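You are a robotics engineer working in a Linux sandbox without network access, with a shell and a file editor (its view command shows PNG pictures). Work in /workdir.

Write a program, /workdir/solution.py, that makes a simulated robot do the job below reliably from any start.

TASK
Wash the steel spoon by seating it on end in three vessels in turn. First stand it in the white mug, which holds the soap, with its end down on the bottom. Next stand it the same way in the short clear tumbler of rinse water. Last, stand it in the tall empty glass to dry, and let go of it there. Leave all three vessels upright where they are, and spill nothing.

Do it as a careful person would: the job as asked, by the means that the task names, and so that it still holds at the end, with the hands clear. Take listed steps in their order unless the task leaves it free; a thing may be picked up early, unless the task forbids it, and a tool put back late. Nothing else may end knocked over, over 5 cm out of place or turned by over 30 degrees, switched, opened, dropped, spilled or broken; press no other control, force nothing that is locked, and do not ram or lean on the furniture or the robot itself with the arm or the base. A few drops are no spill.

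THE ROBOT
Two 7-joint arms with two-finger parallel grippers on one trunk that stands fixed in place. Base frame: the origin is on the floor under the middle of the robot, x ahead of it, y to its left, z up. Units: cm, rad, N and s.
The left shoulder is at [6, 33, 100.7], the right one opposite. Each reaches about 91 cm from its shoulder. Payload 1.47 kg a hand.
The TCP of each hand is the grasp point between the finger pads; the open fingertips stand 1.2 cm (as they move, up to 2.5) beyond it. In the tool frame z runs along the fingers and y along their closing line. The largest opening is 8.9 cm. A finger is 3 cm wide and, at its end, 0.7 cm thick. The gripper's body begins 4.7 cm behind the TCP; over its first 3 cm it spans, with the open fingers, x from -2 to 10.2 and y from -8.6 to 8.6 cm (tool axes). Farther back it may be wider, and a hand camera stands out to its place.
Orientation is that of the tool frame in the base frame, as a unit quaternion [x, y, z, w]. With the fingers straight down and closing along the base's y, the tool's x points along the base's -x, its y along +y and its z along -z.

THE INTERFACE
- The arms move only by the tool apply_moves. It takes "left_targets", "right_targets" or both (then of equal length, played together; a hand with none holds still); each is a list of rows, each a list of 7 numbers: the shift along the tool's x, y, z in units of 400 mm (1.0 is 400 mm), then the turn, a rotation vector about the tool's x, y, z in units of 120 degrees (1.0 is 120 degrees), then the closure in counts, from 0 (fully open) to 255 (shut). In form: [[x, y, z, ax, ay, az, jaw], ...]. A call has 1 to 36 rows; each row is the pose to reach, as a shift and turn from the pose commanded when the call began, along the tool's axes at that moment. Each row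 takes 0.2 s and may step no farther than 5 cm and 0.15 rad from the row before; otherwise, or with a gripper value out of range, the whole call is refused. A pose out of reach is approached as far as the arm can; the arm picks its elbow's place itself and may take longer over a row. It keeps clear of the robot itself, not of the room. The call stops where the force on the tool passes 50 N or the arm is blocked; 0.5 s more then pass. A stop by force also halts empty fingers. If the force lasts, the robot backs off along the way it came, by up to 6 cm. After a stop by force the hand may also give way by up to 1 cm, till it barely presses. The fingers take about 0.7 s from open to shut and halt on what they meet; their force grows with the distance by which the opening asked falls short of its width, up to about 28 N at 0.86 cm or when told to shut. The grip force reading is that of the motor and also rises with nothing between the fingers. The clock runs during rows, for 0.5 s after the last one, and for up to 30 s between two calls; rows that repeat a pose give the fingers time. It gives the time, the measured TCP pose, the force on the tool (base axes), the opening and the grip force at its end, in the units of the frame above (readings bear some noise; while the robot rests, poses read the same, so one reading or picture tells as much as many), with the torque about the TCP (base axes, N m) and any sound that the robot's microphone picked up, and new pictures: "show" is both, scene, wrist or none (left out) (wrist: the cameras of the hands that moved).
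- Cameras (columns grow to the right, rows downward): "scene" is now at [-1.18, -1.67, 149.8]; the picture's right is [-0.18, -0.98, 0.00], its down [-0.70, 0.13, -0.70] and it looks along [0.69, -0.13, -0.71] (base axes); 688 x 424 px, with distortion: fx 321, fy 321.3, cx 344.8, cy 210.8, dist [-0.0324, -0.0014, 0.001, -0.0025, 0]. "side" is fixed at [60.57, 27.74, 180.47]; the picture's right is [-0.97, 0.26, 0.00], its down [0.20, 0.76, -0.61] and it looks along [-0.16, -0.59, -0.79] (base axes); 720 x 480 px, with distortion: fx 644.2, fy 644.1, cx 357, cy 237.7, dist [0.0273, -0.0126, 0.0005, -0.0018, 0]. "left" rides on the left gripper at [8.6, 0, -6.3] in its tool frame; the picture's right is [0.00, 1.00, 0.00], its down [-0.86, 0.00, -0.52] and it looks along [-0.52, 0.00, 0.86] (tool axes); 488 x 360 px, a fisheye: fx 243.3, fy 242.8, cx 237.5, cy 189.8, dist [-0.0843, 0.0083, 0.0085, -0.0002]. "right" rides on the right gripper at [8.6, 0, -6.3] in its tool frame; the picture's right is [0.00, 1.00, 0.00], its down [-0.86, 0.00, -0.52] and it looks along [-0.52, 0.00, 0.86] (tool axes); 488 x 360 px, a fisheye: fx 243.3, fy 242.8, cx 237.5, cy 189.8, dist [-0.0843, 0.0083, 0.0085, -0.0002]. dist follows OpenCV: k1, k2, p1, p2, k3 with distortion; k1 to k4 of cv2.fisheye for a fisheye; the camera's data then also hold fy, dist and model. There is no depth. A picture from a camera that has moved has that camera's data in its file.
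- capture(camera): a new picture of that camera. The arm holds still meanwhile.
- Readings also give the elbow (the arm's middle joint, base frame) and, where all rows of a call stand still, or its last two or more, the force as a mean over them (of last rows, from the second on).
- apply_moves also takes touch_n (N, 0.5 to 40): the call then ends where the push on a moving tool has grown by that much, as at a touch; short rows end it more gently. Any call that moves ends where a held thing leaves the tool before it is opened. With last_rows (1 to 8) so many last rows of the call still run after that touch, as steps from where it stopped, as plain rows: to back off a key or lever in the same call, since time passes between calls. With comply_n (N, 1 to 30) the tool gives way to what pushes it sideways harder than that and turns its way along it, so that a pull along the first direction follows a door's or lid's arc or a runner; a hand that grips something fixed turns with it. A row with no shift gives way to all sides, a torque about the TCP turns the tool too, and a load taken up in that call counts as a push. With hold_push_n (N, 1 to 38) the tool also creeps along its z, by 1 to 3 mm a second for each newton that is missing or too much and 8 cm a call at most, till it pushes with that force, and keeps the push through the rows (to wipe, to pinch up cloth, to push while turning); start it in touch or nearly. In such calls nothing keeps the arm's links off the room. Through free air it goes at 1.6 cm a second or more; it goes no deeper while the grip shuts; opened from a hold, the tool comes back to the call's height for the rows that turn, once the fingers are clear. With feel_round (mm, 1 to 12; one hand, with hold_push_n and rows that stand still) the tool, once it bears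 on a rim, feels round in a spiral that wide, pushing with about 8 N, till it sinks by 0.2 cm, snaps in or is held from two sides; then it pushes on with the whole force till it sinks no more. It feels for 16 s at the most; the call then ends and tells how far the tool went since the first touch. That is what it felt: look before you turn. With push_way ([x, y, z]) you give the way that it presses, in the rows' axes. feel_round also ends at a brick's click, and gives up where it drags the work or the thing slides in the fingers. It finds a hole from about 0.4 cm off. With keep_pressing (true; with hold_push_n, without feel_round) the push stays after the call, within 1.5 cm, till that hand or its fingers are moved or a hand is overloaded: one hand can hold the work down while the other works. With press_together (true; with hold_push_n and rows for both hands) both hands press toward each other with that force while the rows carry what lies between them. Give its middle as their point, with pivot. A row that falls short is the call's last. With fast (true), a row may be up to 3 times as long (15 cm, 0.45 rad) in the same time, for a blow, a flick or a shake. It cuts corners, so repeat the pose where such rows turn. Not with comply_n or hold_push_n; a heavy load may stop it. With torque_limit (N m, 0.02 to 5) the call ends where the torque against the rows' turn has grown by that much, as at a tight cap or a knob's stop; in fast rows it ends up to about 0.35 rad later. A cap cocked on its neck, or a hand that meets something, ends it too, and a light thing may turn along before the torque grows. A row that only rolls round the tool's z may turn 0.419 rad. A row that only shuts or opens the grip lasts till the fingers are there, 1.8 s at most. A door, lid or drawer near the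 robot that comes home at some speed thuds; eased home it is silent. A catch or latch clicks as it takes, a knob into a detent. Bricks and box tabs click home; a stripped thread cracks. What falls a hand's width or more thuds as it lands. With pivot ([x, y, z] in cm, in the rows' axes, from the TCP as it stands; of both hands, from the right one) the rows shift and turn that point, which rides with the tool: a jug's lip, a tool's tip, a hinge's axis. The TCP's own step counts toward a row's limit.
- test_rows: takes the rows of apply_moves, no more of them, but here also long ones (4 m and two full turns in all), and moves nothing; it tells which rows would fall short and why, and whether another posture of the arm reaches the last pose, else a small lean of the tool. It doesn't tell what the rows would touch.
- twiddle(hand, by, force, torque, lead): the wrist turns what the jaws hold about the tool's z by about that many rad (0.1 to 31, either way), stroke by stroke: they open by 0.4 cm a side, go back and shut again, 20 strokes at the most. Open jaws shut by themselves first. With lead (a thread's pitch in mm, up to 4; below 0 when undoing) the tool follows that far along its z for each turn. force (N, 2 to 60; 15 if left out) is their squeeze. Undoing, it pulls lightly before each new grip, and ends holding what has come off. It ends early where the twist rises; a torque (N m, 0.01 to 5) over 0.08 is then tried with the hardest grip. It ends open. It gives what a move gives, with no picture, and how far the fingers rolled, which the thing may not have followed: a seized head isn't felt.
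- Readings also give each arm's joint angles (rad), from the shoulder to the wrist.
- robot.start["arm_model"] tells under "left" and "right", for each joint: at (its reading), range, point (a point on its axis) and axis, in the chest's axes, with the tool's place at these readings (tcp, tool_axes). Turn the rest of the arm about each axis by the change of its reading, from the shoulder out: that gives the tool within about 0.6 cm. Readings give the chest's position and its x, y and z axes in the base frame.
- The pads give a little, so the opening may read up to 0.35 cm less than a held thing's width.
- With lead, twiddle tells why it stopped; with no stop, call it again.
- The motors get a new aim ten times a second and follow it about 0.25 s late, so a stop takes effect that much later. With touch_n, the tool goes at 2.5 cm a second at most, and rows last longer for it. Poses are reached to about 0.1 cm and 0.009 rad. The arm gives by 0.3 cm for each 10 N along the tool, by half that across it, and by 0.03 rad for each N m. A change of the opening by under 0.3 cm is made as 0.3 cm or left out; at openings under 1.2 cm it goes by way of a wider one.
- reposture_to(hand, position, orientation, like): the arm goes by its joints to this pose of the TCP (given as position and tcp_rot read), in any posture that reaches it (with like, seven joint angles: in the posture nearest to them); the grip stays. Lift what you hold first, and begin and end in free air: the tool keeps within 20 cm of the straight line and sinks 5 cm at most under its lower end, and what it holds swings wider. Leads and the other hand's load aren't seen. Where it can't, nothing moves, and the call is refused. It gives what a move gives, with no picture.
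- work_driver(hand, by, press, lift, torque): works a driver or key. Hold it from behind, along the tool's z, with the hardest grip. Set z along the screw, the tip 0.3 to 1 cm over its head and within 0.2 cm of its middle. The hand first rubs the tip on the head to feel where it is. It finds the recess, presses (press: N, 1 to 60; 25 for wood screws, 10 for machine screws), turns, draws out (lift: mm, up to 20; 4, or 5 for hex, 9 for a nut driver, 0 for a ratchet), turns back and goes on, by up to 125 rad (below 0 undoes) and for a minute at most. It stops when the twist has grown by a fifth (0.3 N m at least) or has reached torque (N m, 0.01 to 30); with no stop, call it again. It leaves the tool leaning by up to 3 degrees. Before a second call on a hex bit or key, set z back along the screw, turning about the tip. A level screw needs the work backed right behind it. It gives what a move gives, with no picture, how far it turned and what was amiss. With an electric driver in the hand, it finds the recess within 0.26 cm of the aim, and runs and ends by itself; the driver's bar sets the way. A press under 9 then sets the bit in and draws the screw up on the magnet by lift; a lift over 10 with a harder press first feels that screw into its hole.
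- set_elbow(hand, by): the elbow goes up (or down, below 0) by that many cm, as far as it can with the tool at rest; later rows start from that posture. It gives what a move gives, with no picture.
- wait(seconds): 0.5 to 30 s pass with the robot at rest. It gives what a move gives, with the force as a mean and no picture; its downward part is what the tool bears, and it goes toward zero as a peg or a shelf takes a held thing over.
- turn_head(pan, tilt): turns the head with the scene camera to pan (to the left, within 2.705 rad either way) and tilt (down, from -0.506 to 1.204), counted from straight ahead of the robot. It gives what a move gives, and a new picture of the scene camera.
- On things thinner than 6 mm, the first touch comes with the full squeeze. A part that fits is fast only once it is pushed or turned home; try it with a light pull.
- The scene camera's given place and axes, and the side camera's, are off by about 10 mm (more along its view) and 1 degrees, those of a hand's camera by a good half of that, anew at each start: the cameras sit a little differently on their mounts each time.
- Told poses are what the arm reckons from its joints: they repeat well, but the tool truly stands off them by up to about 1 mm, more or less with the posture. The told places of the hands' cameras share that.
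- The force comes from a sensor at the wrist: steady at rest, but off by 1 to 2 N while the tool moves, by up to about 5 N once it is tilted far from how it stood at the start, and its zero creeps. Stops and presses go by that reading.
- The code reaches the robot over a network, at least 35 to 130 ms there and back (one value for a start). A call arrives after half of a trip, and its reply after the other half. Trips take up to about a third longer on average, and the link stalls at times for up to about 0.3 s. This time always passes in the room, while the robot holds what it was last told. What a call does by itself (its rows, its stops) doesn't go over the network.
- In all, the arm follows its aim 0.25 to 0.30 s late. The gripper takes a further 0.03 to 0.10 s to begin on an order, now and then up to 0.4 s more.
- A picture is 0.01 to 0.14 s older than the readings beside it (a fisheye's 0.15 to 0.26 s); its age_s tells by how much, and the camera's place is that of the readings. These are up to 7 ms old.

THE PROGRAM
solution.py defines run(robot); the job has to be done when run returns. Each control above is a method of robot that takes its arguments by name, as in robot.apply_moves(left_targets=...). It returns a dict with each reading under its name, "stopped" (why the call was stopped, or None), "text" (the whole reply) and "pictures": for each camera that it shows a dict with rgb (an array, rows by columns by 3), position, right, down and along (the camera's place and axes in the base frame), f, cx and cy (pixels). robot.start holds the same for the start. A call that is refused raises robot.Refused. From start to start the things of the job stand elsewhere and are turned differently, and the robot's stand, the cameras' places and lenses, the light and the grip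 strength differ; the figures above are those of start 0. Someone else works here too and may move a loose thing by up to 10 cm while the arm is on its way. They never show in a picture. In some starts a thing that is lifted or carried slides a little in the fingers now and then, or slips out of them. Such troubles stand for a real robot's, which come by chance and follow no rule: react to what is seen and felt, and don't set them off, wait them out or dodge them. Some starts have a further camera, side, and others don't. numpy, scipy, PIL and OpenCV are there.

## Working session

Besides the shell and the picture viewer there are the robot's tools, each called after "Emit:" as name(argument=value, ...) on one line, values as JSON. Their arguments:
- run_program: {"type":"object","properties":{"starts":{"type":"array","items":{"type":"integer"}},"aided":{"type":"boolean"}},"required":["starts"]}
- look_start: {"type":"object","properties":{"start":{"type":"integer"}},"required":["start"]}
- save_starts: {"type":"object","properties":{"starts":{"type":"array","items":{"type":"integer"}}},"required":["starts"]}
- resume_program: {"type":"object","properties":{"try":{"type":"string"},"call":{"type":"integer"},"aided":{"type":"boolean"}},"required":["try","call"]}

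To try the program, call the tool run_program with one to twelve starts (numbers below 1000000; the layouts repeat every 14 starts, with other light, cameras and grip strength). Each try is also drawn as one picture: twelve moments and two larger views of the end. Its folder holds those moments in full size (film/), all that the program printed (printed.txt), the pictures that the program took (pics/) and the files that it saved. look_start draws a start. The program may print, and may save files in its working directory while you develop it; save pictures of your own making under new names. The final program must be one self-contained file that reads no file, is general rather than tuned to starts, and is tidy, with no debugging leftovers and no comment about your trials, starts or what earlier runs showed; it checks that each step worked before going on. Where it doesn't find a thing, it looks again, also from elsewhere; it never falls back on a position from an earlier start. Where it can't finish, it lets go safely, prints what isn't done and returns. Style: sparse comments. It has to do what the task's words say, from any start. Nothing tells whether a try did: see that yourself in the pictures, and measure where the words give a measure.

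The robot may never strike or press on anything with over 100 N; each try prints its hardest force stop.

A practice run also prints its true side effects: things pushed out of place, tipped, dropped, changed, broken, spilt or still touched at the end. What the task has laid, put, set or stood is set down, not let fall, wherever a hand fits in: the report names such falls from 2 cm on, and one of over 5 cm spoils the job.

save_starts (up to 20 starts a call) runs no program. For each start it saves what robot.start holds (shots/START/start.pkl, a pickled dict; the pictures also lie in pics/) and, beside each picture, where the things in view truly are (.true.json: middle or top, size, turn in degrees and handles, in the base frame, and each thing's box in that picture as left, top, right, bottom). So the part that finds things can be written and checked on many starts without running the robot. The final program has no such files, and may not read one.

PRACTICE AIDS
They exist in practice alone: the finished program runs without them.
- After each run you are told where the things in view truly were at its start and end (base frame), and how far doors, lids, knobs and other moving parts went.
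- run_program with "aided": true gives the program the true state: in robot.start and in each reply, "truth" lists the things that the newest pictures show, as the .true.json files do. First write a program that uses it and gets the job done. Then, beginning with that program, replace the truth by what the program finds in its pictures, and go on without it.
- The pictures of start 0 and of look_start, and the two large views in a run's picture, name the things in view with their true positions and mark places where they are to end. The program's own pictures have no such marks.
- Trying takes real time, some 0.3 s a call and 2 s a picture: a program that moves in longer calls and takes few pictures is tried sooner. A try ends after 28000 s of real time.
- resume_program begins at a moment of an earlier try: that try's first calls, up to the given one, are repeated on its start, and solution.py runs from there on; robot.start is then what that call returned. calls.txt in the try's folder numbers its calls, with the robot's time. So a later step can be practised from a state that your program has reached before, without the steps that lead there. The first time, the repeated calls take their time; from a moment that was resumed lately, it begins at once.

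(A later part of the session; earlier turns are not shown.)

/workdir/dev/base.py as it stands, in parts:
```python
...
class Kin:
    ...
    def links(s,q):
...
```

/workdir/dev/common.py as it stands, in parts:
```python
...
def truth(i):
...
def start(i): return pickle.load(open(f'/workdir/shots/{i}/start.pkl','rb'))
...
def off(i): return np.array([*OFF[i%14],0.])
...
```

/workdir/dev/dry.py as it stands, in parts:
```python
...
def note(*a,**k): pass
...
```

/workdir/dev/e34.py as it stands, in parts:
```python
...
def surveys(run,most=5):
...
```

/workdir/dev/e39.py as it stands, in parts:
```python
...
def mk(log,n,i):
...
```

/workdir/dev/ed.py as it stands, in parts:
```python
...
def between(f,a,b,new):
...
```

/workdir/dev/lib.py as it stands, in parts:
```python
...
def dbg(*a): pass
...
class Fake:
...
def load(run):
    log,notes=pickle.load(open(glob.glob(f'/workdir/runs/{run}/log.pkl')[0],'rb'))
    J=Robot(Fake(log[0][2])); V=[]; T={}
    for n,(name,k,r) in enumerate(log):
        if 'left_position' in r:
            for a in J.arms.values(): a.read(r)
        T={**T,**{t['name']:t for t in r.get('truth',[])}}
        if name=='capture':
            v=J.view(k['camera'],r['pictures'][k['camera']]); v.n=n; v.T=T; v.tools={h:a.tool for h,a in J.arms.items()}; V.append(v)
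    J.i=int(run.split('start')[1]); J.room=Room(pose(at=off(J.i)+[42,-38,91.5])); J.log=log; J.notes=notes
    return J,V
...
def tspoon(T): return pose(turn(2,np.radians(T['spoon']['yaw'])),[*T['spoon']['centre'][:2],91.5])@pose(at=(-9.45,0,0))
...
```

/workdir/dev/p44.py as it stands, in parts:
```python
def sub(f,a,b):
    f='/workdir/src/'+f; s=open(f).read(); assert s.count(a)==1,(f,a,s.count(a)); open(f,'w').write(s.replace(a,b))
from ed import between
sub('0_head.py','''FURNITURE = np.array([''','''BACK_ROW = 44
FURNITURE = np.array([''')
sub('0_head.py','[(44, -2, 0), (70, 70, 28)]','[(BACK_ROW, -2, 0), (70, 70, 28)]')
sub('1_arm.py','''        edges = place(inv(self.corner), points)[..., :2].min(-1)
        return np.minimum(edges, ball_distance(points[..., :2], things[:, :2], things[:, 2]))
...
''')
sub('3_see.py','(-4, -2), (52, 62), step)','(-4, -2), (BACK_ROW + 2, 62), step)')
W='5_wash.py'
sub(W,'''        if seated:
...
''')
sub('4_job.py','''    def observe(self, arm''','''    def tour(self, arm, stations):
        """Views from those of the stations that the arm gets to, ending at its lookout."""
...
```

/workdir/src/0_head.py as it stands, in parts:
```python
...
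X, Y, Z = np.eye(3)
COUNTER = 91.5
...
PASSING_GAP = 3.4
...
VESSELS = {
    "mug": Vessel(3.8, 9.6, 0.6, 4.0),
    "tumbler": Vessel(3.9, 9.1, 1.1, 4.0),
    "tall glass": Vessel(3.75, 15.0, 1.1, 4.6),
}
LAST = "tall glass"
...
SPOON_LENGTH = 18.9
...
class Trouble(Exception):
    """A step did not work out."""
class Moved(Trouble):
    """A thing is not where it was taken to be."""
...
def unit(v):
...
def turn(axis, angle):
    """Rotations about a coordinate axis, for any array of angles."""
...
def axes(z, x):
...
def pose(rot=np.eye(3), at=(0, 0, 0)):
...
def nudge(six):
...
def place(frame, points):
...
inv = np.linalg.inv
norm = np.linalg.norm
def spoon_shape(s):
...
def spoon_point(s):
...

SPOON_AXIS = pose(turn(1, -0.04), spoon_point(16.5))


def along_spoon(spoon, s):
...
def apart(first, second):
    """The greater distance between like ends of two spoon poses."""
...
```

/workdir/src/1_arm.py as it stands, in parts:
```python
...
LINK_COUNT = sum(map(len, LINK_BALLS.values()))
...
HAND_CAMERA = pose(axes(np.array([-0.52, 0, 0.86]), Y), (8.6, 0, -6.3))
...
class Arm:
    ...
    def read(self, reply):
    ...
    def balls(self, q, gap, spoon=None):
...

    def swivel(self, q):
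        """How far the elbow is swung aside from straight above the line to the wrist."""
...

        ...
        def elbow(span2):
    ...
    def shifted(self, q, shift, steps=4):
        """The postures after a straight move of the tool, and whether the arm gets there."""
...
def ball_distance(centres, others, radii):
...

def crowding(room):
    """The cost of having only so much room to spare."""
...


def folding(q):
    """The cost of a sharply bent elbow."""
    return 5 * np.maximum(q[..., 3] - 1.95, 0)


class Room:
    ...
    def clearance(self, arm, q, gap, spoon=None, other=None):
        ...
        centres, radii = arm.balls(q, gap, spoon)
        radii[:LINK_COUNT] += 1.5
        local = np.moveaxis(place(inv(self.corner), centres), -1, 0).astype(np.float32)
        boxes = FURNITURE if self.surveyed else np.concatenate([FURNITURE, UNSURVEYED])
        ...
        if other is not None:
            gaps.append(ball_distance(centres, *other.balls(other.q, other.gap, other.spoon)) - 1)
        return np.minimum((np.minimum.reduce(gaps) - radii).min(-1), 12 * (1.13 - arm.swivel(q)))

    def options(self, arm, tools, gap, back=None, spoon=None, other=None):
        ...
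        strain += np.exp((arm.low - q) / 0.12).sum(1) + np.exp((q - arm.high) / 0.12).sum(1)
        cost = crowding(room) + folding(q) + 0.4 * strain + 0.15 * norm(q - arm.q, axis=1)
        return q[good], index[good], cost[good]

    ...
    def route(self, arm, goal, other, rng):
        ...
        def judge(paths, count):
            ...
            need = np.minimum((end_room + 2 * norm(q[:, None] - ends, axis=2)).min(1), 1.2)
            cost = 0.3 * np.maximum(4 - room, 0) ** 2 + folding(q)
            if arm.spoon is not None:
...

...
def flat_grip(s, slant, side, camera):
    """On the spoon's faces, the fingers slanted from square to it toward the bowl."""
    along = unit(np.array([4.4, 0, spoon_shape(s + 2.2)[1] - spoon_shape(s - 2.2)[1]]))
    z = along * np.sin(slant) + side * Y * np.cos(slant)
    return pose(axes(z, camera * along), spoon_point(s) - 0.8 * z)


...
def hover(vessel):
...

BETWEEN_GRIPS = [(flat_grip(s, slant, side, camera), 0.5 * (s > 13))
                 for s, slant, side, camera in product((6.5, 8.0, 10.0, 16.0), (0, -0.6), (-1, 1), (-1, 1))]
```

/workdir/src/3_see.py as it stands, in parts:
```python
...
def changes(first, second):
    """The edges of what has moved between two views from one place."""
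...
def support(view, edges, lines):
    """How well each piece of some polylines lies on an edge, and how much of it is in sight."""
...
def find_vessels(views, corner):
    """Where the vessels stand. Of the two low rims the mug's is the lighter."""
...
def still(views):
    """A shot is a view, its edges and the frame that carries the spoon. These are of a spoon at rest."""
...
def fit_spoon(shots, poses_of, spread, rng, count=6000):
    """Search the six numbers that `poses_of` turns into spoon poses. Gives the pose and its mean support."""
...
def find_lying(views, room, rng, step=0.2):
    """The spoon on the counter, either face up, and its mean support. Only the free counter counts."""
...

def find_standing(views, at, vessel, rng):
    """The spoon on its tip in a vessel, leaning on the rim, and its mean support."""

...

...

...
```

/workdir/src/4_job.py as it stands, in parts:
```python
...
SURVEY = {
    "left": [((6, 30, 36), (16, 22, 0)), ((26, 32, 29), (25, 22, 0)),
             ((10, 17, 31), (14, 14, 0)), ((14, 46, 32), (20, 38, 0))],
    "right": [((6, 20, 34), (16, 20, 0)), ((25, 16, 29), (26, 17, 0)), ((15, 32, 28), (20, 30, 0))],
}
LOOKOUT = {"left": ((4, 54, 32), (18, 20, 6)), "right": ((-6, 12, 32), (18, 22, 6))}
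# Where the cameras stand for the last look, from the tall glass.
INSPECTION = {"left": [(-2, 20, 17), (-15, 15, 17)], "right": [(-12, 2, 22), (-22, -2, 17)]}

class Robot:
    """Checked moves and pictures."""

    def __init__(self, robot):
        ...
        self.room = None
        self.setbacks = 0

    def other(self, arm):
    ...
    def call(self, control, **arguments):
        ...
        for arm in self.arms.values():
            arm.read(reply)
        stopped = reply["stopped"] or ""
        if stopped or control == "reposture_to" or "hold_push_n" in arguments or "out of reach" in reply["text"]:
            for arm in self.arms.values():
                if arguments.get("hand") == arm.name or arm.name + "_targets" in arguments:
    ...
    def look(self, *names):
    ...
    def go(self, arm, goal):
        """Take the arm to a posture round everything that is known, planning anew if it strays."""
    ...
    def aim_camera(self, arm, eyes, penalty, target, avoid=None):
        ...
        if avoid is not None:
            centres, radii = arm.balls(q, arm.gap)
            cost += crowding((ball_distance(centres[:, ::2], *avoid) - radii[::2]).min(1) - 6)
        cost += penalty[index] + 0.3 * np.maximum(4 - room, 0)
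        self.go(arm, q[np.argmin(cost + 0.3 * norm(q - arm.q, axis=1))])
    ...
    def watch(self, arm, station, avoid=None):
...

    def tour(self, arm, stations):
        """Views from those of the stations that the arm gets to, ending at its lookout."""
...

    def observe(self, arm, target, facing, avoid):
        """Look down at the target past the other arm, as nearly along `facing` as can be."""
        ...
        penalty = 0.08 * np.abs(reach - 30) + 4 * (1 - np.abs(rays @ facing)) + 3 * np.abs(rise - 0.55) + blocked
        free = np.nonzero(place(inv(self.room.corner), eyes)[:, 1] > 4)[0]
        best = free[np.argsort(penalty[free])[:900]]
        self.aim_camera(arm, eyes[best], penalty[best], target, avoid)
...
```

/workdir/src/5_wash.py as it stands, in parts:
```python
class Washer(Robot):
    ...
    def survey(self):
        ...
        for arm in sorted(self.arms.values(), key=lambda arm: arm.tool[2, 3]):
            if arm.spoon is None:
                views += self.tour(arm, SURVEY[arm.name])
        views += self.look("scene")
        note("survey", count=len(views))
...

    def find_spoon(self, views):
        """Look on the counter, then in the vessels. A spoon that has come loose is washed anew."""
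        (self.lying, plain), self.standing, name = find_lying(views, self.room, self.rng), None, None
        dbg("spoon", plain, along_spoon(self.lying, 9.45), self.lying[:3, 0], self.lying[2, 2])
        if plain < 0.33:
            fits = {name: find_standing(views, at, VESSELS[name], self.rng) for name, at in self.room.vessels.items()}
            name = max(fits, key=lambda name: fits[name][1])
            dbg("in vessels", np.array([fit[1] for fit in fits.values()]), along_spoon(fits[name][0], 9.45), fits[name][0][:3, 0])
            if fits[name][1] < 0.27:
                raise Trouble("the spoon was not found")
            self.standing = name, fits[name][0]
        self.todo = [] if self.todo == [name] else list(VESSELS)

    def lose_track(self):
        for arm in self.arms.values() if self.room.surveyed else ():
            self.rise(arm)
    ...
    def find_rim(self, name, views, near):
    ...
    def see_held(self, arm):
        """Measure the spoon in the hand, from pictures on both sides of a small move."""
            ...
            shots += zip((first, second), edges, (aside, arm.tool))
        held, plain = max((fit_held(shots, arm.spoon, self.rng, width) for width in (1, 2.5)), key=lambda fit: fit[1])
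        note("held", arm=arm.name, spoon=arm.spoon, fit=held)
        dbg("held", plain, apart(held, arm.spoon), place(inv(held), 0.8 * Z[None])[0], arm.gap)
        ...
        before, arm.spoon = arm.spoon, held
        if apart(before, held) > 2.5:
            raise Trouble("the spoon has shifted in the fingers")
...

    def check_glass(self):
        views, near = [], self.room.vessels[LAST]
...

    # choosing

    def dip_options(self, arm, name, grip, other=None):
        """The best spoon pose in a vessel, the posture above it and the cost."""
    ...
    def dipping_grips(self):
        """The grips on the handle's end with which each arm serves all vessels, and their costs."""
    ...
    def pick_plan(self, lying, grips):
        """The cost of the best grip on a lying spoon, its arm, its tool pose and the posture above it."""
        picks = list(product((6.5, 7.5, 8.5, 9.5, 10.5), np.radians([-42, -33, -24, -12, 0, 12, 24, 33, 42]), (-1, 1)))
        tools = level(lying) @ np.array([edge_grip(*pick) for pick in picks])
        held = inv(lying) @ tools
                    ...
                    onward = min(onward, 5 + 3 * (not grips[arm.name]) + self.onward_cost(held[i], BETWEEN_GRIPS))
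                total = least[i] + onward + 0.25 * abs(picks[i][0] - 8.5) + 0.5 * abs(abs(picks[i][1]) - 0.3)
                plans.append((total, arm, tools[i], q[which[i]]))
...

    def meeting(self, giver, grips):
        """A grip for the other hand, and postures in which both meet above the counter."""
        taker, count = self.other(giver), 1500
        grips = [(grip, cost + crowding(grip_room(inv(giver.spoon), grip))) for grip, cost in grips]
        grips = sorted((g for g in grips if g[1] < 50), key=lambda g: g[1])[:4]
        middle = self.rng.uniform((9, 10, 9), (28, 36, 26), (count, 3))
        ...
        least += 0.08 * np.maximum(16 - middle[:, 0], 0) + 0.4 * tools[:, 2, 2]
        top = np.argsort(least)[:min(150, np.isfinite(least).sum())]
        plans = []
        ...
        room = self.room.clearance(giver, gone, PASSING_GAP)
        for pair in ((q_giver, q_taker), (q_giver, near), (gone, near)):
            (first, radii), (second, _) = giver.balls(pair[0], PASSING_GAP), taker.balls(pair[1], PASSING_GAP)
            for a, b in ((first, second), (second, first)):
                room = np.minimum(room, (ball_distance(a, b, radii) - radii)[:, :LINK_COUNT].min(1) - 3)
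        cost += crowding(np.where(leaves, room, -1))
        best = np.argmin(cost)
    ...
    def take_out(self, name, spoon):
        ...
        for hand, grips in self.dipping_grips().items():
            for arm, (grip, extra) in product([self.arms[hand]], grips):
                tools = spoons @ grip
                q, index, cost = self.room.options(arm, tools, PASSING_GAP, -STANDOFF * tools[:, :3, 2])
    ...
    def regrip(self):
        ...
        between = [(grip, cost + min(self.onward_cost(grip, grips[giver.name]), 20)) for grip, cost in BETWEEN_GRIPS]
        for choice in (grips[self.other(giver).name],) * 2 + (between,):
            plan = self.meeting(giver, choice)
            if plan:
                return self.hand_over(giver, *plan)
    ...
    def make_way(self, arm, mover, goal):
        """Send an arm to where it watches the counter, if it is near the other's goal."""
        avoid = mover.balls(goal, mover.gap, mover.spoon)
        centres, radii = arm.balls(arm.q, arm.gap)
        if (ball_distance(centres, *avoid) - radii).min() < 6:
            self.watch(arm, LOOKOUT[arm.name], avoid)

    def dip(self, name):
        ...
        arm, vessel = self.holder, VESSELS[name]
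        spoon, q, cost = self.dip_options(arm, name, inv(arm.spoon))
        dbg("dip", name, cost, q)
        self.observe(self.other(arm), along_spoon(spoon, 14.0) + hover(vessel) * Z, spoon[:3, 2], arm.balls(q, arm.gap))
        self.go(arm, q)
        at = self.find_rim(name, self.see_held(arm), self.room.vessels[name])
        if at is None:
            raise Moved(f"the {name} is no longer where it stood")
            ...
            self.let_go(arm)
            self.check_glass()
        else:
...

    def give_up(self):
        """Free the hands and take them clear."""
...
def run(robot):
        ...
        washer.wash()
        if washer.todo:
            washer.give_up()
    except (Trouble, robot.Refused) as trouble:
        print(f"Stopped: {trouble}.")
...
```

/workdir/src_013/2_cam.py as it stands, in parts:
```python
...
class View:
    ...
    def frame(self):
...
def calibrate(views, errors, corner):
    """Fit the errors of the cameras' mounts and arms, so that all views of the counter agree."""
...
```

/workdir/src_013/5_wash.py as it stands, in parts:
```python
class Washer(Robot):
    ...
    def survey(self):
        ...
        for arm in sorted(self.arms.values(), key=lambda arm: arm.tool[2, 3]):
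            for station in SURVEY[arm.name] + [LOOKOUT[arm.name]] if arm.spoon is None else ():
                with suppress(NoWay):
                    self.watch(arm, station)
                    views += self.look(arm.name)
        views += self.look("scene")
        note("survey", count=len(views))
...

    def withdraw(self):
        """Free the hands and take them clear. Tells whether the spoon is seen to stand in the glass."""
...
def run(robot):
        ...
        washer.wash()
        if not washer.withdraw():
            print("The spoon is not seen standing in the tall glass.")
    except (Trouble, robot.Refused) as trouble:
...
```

```bash
cd /workdir/dev; cat > p45.py <<'EOF'
def sub(f,a,b):
    f='/workdir/src/'+f; s=open(f).read(); assert s.count(a)==1,(f,a,s.count(a)); open(f,'w').write(s.replace(a,b))
from ed import between
H,A,S,J,W='0_head.py','1_arm.py','3_see.py','4_job.py','5_wash.py'
sub(H,'''SPOON_AXIS = pose(turn(1, -0.04), spoon_point(16.5))
''','''def spoon_section(s):
    """The frame at a place along the spoon, with x along it and z out of its face."""
    return pose(turn(1, np.arctan2(spoon_shape(s - 2.2)[1] - spoon_shape(s + 2.2)[1], 4.4)), spoon_point(s))


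SPOON_AXIS = pose(turn(1, -0.04), spoon_point(16.5))
''')
sub(A,'''    along = unit(np.array([4.4, 0, spoon_shape(s + 2.2)[1] - spoon_shape(s - 2.2)[1]]))
''','''    along = spoon_section(s)[:3, 0]
''')
sub(A,'''def folding(q):
    """The cost of a sharply bent elbow."""
    return 5 * np.maximum(q[..., 3] - 1.95, 0)
''','''def elbow_cost(q):
    """The cost of a sharply bent or nearly straight arm."""
    return 5 * np.maximum(q[..., 3] - 1.95, 0) + 4 * np.maximum(0.95 - q[..., 3], 0)
''')
sub(A,'crowding(room) + folding(q)','crowding(room) + elbow_cost(q)')
sub(A,'** 2 + folding(q)','** 2 + elbow_cost(q)')
sub(A,'''def crowding(room):''','''def arm_room(first, second):
    """The room between the balls of two arms, beyond a wide margin round their links."""
    (a, a_radii), (b, b_radii), n = first, second, LINK_COUNT
    return np.minimum((ball_distance(a[..., :n, :], b, b_radii) - a_radii[:n]).min(-1),
                      (ball_distance(a[..., n:, :], b[..., :n, :], b_radii[:n]) - a_radii[n:]).min(-1)) - 5


def crowding(room):''')
sub(A,'''        radii[:LINK_COUNT] += 1.5
''','''        room = 12 * (1.13 - arm.swivel(q))
        if other is not None:
            others, sizes = other.balls(other.q, other.gap, other.spoon)
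            room = np.minimum(room, arm_room((centres, radii), (others, sizes)))
        radii[:LINK_COUNT] += 1.5
''')
sub(A,'''            gaps.append(ball_distance(centres, *other.balls(other.q, other.gap, other.spoon)) - 1)
        return np.minimum((np.minimum.reduce(gaps) - radii).min(-1), 12 * (1.13 - arm.swivel(q)))
''','''            gaps.append(ball_distance(centres, others[LINK_COUNT:], sizes[LINK_COUNT:]) - 1)
        return np.minimum((np.minimum.reduce(gaps) - radii).min(-1), room)
''')
between('src/'+S,'def find_standing','','''def find_standing(shots, at, vessel, rng):
    """The spoon in a vessel, leaning on the rim with its bowl at the far wall, and its mean support."""

    def leaning(six):
        back, aside, rise, inset, roll, bearing = six.T
        bowl = np.column_stack([-1.8 - back, aside, vessel.floor + 2.2 + rise])
        rest = np.outer(vessel.rim - 0.6 - inset, X) + vessel.height * Z
        rot = axes(bowl - rest, Y) @ turn(2, roll) @ turn(1, -np.pi / 2)
        return pose(turn(2, bearing), (*at, COUNTER)) @ pose(rot, bowl) @ inv(SPOON_AXIS)

    return fit_spoon(shots, leaning, (0.4, 0.2, 0.15, 0.35, 3, 3), rng, 30000)


def fit_held(shots, held, rng, width, roll):
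    """The spoon's pose in the tool frame. It may have slid, rolled, and turned about the closing line."""
    section = spoon_section(np.clip(place(inv(held), Z[None])[0, 0], 1, SPOON_LENGTH - 1))
    pivot = held @ section @ pose(turn(0, roll))
    closing = np.abs(pivot[1, :3])
    spread = width * np.concatenate([(1.2, 0.6, 0.6) - 0.45 * closing, (0.12, 0.05, 0.05) + 0.15 * closing])
    held, plain = fit_spoon(shots, lambda six: pivot @ nudge(six) @ inv(section), spread, rng, int(6000 * width ** 2))
    return held, plain * (0.9 if roll else 1)


''')
sub(W,'''        held, plain = max((fit_held(shots, arm.spoon, self.rng, width) for width in (1, 2.5)), key=lambda fit: fit[1])
''','''        fits = [fit_held(shots, arm.spoon, self.rng, width, quarters * np.pi / 2)
                for width, quarters in ((1, 0), (2.5, 0), (1.5, 1), (1.5, 2), (1.5, 3))]
        dbg("rolls", np.array([fit[1] for fit in fits]))
        held, plain = max(fits, key=lambda fit: fit[1])
''')
sub(W,'''        if apart(before, held) > 2.5:''','''        if apart(before, held) > 2.5 or before[:3, 2] @ held[:3, 2] < 0.85:''')
sub(W,'''        for pair in ((q_giver, q_taker), (q_giver, near), (gone, near)):
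            (first, radii), (second, _) = giver.balls(pair[0], PASSING_GAP), taker.balls(pair[1], PASSING_GAP)
            for a, b in ((first, second), (second, first)):
                room = np.minimum(room, (ball_distance(a, b, radii) - radii)[:, :LINK_COUNT].min(1) - 3)
''','''        for first, second in ((q_giver, q_taker), (q_giver, near), (gone, near)):
            room = np.minimum(room, arm_room(giver.balls(first, PASSING_GAP), taker.balls(second, PASSING_GAP)))
''')
sub(W,'''        picks = list(product((6.5, 7.5, 8.5, 9.5, 10.5), np.radians([-42, -33, -24, -12, 0, 12, 24, 33, 42]), (-1, 1)))
''','''        picks = list(product((7.5, 8.5, 9.5, 10.5), np.radians([-32, -22, -11, 0, 11, 22, 32]), (-1, 1)))
''')
sub(W,'''0.25 * abs(picks[i][0] - 8.5) + 0.5 * abs(abs(picks[i][1]) - 0.3)''','''0.4 * abs(picks[i][0] - 10) + 5 * picks[i][1] ** 2''')
EOF
python3 p45.py; cat > e41.py <<'EOF'
from e34 import *
rng=np.random.default_rng(0)
for run in sys.argv[1:]:
    for n,sv,views,corner,ves,T in surveys(run,5):
        tr=np.array(T['spoon']['centre'])
        if not sv or tr[2]<95: continue
        ves=find_vessels(views,corner)
        f={k:find_standing(still(views),at,VESSELS[k],rng) for k,at in ves.items()}; k=min(ves,key=lambda k:norm(ves[k]-tr[:2])); sp=f[k][0]
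        print(run,n,k[:4],np.array([x[1] for x in f.values()]),'err %.1f yaw %.0f face %.1f'%(norm(along_spoon(sp,9.45)-tr),(np.degrees(np.arctan2(sp[1,0],sp[0,0]))-T['spoon']['yaw']+180)%360-180,sp[2,2]),flush=True)
EOF
export OMP_NUM_THREADS=1; (timeout 570 python3 e41.py 015_start{2,3,5,7,13} > /tmp/a.txt 2>&1 &) ; timeout 570 python3 e41.py 015_start{4,8,9,11,12} > /tmp/b.txt 2>&1; sleep 20; cat /tmp/a.txt /tmp/b.txt
```

```text
015_start2 207 tumb [0.16 0.39 0.14] err 0.4 yaw 5 face 0.6
015_start2 279 tumb [0.15 0.38 0.15] err 0.5 yaw 3 face 0.6
015_start2 538 tall [0.13 0.1  0.25] err 0.9 yaw -8 face 0.3
015_start3 192 tumb [0.14 0.31 0.16] err 0.4 yaw -1 face 0.6
015_start5 136 tumb [0.24 0.14 0.13] err 21.4 yaw 6 face -0.6
015_start5 305 mug [0.42 0.11 0.26] err 0.5 yaw 2 face 0.6
015_start5 541 tall [0.18 0.09 0.24] err 1.3 yaw 11 face 0.3
015_start7 174 mug [0.37 0.1  0.17] err 0.6 yaw 3 face 0.6
015_start7 340 tall [0.15 0.08 0.22] err 1.0 yaw 0 face 0.3
015_start7 386 tall [0.13 0.1  0.21] err 0.6 yaw -4 face 0.2
015_start7 430 tall [0.13 0.08 0.22] err 1.2 yaw -4 face 0.3
015_start13 170 mug [0.3  0.15 0.14] err 0.7 yaw -4 face 0.6
015_start13 229 mug [0.35 0.15 0.12] err 0.5 yaw -2 face 0.6
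015_start13 301 mug [0.24 0.18 0.18] err 23.0 yaw 69 face 0.7
015_start4 248 mug [0.38 0.07 0.14] err 0.4 yaw -2 face 0.4
015_start4 294 mug [0.38 0.09 0.14] err 0.3 yaw -2 face 0.4
015_start4 339 mug [0.41 0.08 0.17] err 0.4 yaw 4 face 0.5
015_start8 199 tumb [0.14 0.33 0.15] err 0.4 yaw 4 face -0.6
015_start8 378 tall [0.18 0.1  0.22] err 1.1 yaw 22 face 0.2
015_start9 183 mug [0.35 0.11 0.12] err 0.7 yaw -0 face 0.6
015_start9 346 tall [0.18 0.08 0.25] err 1.0 yaw 4 face 0.1
015_start11 269 mug [0.34 0.09 0.18] err 0.5 yaw 6 face -0.6
015_start11 644 tall [0.12 0.1  0.23] err 1.0 yaw 6 face 0.3
015_start12 151 mug [0.35 0.06 0.15] err 0.5 yaw -0 face -0.7
```

```bash
cd /workdir/dev; sed -i 's/\[-1.8 - back, aside/[-1.4 - back, aside/; s/(0.4, 0.2, 0.15, 0.35, 3, 3)/(0.7, 0.25, 0.15, 0.35, 3, 3)/' ../src/3_see.py
cat > e42.py <<'EOF'
from lib import *; import sys
rng=np.random.default_rng(0)
for run in sys.argv[1:]:
    log,notes=pickle.load(open(f'/workdir/runs/{run}/log.pkl','rb')); J=Robot(Fake(log[0][2])); i=int(run.split('start')[1]); corner=pose(at=off(i)+[42,-38,91.5])
    V={}
    for n,(name,k,r) in enumerate(log):
        if 'left_position' in r: last=r
        if name=='capture': V[n]=(k['camera'],r['pictures'][k['camera']],last)
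    def view(n):
        c,p,l=V[n]
        for a in J.arms.values(): a.read(l)
        v=J.view(c,p); v.tools={h:a.tool for h,a in J.arms.items()}; return v
    calibrate([view(n) for n in sorted(V)[:10]],J.errors,corner); out=[]
    for n,t,k in notes:
        if t!='held': continue
        vs=[view(m) for m in [m for m in sorted(V) if m<=n][-6:]]; shots=[]; h=k['arm']
        for a,b in zip(vs[:3],vs[3:]):
            shots+=zip((a,b),(a.edges,b.edges) if a.name==h else (changes(a,b),)*2,(a.tools[h],b.tools[h]))
        f=np.array([fit_held(shots,k['spoon'],rng,w,q*np.pi/2)[1] for w,q in ((1,0),(2.5,0),(1.5,1),(1.5,2),(1.5,3))])
        out.append('%d:%.2f/%.2f%s'%(n,f[:2].max(),f[2:].max(),'*%d'%(f.argmax()-1) if f.argmax()>1 else ''))
    print(run,*out,flush=True)
EOF
export OMP_NUM_THREADS=1; (timeout 570 sh -c "python3 e41.py 015_start7 015_start8 015_start9 015_start11 015_start12; python3 e42.py 015_start13 015_start2 015_start5"> /tmp/a.txt 2>&1 &) ; timeout 570 python3 e42.py 015_start{6,11,12} 008_start{20,21,22,24,25,27} > /tmp/b.txt 2>&1; sleep 5; cat /tmp/a.txt /tmp/b.txt
```

```text
015_start7 174 mug [0.37 0.1  0.16] err 0.6 yaw 3 face 0.6
015_start7 340 tall [0.15 0.13 0.24] err 0.5 yaw -13 face 0.2
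015_start7 386 tall [0.14 0.12 0.25] err 0.4 yaw 2 face 0.2
015_start7 430 tall [0.14 0.12 0.25] err 0.3 yaw -3 face 0.2
015_start8 199 tumb [0.14 0.37 0.14] err 0.4 yaw 1 face 0.6
015_start8 378 tall [0.19 0.11 0.3 ] err 0.3 yaw 5 face 0.2
015_start9 183 mug [0.35 0.13 0.12] err 0.7 yaw -1 face 0.6
015_start9 346 tall [0.17 0.09 0.32] err 0.6 yaw 7 face 0.2
015_start11 269 mug [0.35 0.11 0.18] err 0.7 yaw 5 face -0.6
015_start11 644 tall [0.13 0.1  0.34] err 0.4 yaw -2 face 0.2
015_start12 151 mug [0.35 0.1  0.15] err 0.5 yaw -2 face -0.7
015_start13 83:0.44/0.26 107:0.49/0.35 259:0.33/0.49*2 273:0.37/0.51*2 314:0.37/0.51*2 331:0.37/0.53*3 354:0.36/0.52*2 376:0.45/0.50*3
015_start2 97:0.42/0.28 117:0.69/0.48 139:0.56/0.43 319:0.53/0.35 335:0.55/0.38 358:0.53/0.33 396:0.31/0.19 421:0.49/0.27 443:0.53/0.37
015_start5 95:0.42/0.29 245:0.54/0.34 269:0.66/0.47 343:0.52/0.36 372:0.69/0.46 403:0.74/0.48 444:0.58/0.38
015_start6 151:0.42/0.47*3 187:0.44/0.28 210:0.36/0.26 478:0.54/0.40 506:0.52/0.31
015_start11 174:0.53/0.47 196:0.59/0.40 299:0.51/0.56*2 324:0.34/0.36*2 347:0.23/0.31*2 365:0.23/0.26*2 478:0.51/0.32 498:0.64/0.41 529:0.57/0.32 551:0.60/0.35
015_start12 78:0.40/0.27 98:0.58/0.34 185:0.49/0.56*2 207:0.47/0.56*2 224:0.42/0.53*2 248:0.33/0.44*2 348:0.53/0.32 370:0.70/0.44 391:0.62/0.39 416:0.47/0.31
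008_start20 128:0.41/0.25 146:0.55/0.36 167:0.59/0.34 188:0.60/0.38
008_start21 68:0.43/0.27 86:0.44/0.36 107:0.54/0.44 128:0.54/0.37
008_start22 68:0.53/0.30 93:0.54/0.33 115:0.50/0.36 136:0.66/0.45
008_start24 72:0.49/0.30 92:0.57/0.32 113:0.58/0.36 135:0.62/0.42
008_start25 74:0.53/0.41 98:0.56/0.36 120:0.51/0.32 140:0.57/0.36
008_start27 71:0.46/0.27 92:0.53/0.33 113:0.53/0.33 134:0.59/0.36
```

```bash
cd /workdir/dev; cat > p46.py <<'EOF'
def sub(f,a,b):
    f='/workdir/src/'+f; s=open(f).read(); assert s.count(a)==1,(f,a,s.count(a)); open(f,'w').write(s.replace(a,b))
from ed import between
H,A,S,J,W='0_head.py','1_arm.py','3_see.py','4_job.py','5_wash.py'
sub(S,'axes(bowl - rest, Y)','axes(bowl - rest, -Z)')
sub(S,'(0.7, 0.25, 0.15, 0.35, 3, 3), rng, 30000','(0.7, 0.25, 0.15, 0.35, 0.5, 3), rng, 20000')
between('src/'+J,'# Where the cameras stand for the last look','\n\nclass Robot','')
sub(J,'''        self.setbacks = 0
''','''        self.last_held = None
        self.setbacks = 0
''')
sub(J,'''            arm.read(reply)
''','''            arm.read(reply)
            if arm.spoon is not None:
                self.last_held = along_spoon(arm.tool @ arm.spoon, 14.0)
''')
sub(J,'''        free = np.nonzero(place(inv(self.room.corner), eyes)[:, 1] > 4)[0]
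''','''        free = np.nonzero((place(inv(self.room.corner), eyes)[:, 1] > 4) & (norm(eyes - arm.shoulder, axis=1) < 78))[0]
''')
between('src/'+J,'    def tour(','    def observe','')
sub(W,'''            if arm.spoon is None:
                views += self.tour(arm, SURVEY[arm.name])
''','''            for station in SURVEY[arm.name] + [LOOKOUT[arm.name]] if arm.spoon is None else ():
                with suppress(NoWay):
                    self.watch(arm, station)
                    views += self.look(arm.name)
''')
between('src/'+W,'    def find_spoon','    def lose_track','''    def find_spoon(self, views):
        """Look on the counter, then in the vessel near which it was last held. A loose spoon is washed anew."""
        self.lying, plain = find_lying(views, self.room, self.rng)
        dbg("spoon", plain, along_spoon(self.lying, 9.45), self.lying[:3, 0], self.lying[2, 2])
        self.standing = name = None
        if plain < 0.3 and self.last_held is not None:
            name, at = min(self.room.vessels.items(), key=lambda item: norm(item[1] - self.last_held[:2]))
            spoon, plain = find_standing(still(views), at, VESSELS[name], self.rng)
            dbg("in vessel", name, plain, along_spoon(spoon, 9.45), spoon[:3, 0])
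            self.standing = name, spoon
        if plain < (0.23 if self.standing else 0.3):
            raise Trouble("the spoon was not found")
        self.todo = [] if self.todo == [name] else list(VESSELS)

''')
between('src/'+W,'    def check_glass','    # choosing','''    def check_glass(self, arm, befores):
        """Take the hand away, and compare the glass with how the other cameras saw it empty."""
        near, watcher = self.room.vessels[LAST], self.other(arm)
        sight = np.linspace((watcher.tool @ HAND_CAMERA)[:3, 3], (*near, COUNTER + 12), 8)
        with suppress(NoWay):
            self.watch(arm, LOOKOUT[arm.name], (sight, np.full(len(sight), 3)))
        views, befores = self.look("scene", watcher.name), {view.name: view for view in befores}
        shots = [(view, changes(befores[view.name], view), np.eye(4)) for view in views]
        at = self.find_rim(LAST, views, near)
        plain = 0 if at is None else find_standing(shots, at, VESSELS[LAST], self.rng)[1]
        dbg("standing", plain)
        note("standing", watcher=watcher.name, at=near)
        if plain < 0.2:
            raise Moved(f"the spoon is not seen standing in the {LAST}")

''')
sub(W,'''        self.observe(self.other(arm), along_spoon(spoon, 14.0) + hover(vessel) * Z, spoon[:3, 2], arm.balls(q, arm.gap))
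        self.go(arm, q)
        at = self.find_rim(name, self.see_held(arm), self.room.vessels[name])
''','''        way = (q, arm.shifted(q[None], -hover(vessel) * Z)[0][0])
        swept = [np.concatenate(part) for part in zip(*(arm.padded(posture) for posture in way))]
        self.observe(self.other(arm), along_spoon(spoon, 14.0) + hover(vessel) * Z, spoon[:3, 2], swept)
        self.go(arm, q)
        views = self.see_held(arm)
        at = self.find_rim(name, views, self.room.vessels[name])
''')
sub(W,'self.check_glass()','self.check_glass(arm, views)')
sub(W,'''        spoon, q, cost = self.dip_options(arm, name, inv(arm.spoon))
        dbg("dip", name, cost, q)
''','''        spoon, q, _ = self.dip_options(arm, name, inv(arm.spoon))
        dbg("dip", name, _, arm.name, q)
''')
sub(A,'''    def swivel(self, q):''','''    def padded(self, q):
        """The balls that the other arm is to keep out of."""
        centres, radii = self.balls(q, self.gap)
        radii[:LINK_COUNT] += 2
        return centres, radii

    def swivel(self, q):''')
sub(J,'''            centres, radii = arm.balls(q, arm.gap)
            cost += crowding((ball_distance(centres[:, ::2], *avoid) - radii[::2]).min(1) - 6)
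''','''            centres, radii = arm.padded(q)
            cost += crowding(np.min([ball_distance(centres[:, i], *avoid) - r for i, r in enumerate(radii)], 0) - 5)
''')
sub(W,'''        avoid = mover.balls(goal, mover.gap, mover.spoon)
        centres, radii = arm.balls(arm.q, arm.gap)
        if (ball_distance(centres, *avoid) - radii).min() < 6:
            self.watch(arm, LOOKOUT[arm.name], avoid)
''','''        centres, radii = arm.balls(arm.q, arm.gap)
        if (ball_distance(centres, *mover.balls(goal, mover.gap, mover.spoon)) - radii).min() < 7:
            self.watch(arm, LOOKOUT[arm.name], mover.padded(goal))
''')
# meeting effort
sub(W,'def meeting(self, giver, grips):','def meeting(self, giver, grips, effort):')
sub(W,'taker, count = self.other(giver), 1500','taker, count = self.other(giver), 1500')
sub(W,'key=lambda g: g[1])[:4]','key=lambda g: g[1])[:4 * effort]')
sub(W,'min(150, np.isfinite(least).sum())','min(150 * effort, np.isfinite(least).sum())')
sub(W,'''        for choice in (grips[self.other(giver).name],) * 2 + (between,):
            plan = self.meeting(giver, choice)
''','''        for choice, effort in product((grips[self.other(giver).name], between), (1, 4)):
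            plan = self.meeting(giver, choice, effort)
''')
sub(W,'''            for arm, (grip, extra) in product([self.arms[hand]], grips):
''','''            arm = self.arms[hand]
            for grip, extra in grips + END_GRIPS:
''')
sub(A,'''BETWEEN_GRIPS = [''','''END_GRIPS = [(flat_grip(2.2, *shape), 6.0) for shape in product((-0.2, 0.3, 0.8, 1.3), (-1, 1), (-1, 1))]
BETWEEN_GRIPS = [''')
sub(W,'def give_up(self):','def withdraw(self):')
sub(W,'''        if washer.todo:
            washer.give_up()
''','''        washer.withdraw()
''')
EOF
python3 p46.py; sh build.sh; sed -i 's/^find_standing=.*/Washer.check_glass=lambda *a:0/' dry.py; grep -n "setbacks\|def withdraw" -A0 ../src/*.py; cat > e43.py <<'EOF'
# planning success over layouts, with the spoon rolled in the picking hand as well
from e39 import *; import sys
for i in map(int,sys.argv[1:]):
    st=start(i); W=mk([(0,0,st)],0,i); t=time.time()
    W.lying=tspoon(truth(i)); G=W.dipping_grips(); cost,arm,tool,q=W.pick_plan(W.lying,G)
    g=inv(W.lying)@tool; out=[]
    arm.q=arm.shifted(q[None],0*Z)[0][0]; held=inv(tool)@W.lying; sec=spoon_section(place(g,Z[None])[0,0])
    for roll in (0,1,3):
        arm.spoon=held@sec@pose(turn(0,roll*np.pi/2))@inv(sec)
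        for e in (1,4):
            p=W.meeting(arm,G[W.other(arm).name],e)
            if p: break
        out.append(e if p else 'X')
    print(i,'pick %.1f'%cost,arm.name,'lean %.0f s %.1f'%(np.degrees(np.arcsin(g[0,2])),place(g,1.3*Z[None])[0,0]),{h:len(v) for h,v in G.items()},out,'%.0fs'%(time.time()-t),flush=True)
EOF
export OMP_NUM_THREADS=1; (timeout 570 python3 e43.py 0 1 2 3 4 5 6 > /tmp/a.txt 2>&1 &) ; timeout 570 python3 e43.py 7 8 9 10 11 12 13 > /tmp/b.txt 2>&1; sleep 15; cat /tmp/a.txt /tmp/b.txt
```

```text
../src/4_job.py:22:        self.setbacks = 0
--
../src/4_job.py:123:        eye[:2] += self.rng.normal(size=2) * min(2 * self.setbacks, 5)
--
../src/5_wash.py:411:        elif self.setbacks >= 4:
--
../src/5_wash.py:420:            if not self.todo or self.setbacks > 5:
--
../src/5_wash.py:424:                self.setbacks = 0
--
../src/5_wash.py:427:                self.setbacks += 1
--
../src/5_wash.py:432:    def withdraw(self):
0 pick 5.8 right lean 11 s 11.1 {'left': 4, 'right': 16} [1, 4, 4] 6s
1 pick 4.8 left lean -11 s 9.9 {'left': 0, 'right': 16} [1, 1, 1] 5s
2 pick 5.1 left lean -22 s 8.6 {'left': 0, 'right': 16} [1, 1, 1] 4s
3 pick 6.7 left lean -32 s 9.9 {'left': 12, 'right': 4} [1, 1, 1] 4s
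4 pick 7.7 right lean 0 s 7.5 {'left': 0, 'right': 16} ['X', 'X', 'X'] 6s
5 pick 4.1 right lean 0 s 9.5 {'left': 8, 'right': 16} [1, 4, 4] 6s
6 pick 4.8 left lean -11 s 9.9 {'left': 0, 'right': 16} [1, 1, 1] 5s
7 pick 4.3 left lean -11 s 8.9 {'left': 4, 'right': 12} [1, 4, 4] 6s
8 pick 5.6 left lean -22 s 9.6 {'left': 4, 'right': 16} [1, 1, 1] 4s
9 pick 6.4 left lean 32 s 8.1 {'left': 0, 'right': 16} [1, 1, 1] 5s
10 pick 4.4 left lean 22 s 11.4 {'left': 8, 'right': 16} [1, 1, 1] 5s
11 pick 7.5 left lean -32 s 9.9 {'left': 8, 'right': 16} [1, 4, 4] 6s
12 pick 4.0 right lean 0 s 9.5 {'left': 12, 'right': 16} [1, 4, 4] 7s
13 pick 4.5 left lean -11 s 9.9 {'left': 16, 'right': 16} [1, 1, 1] 5s
```

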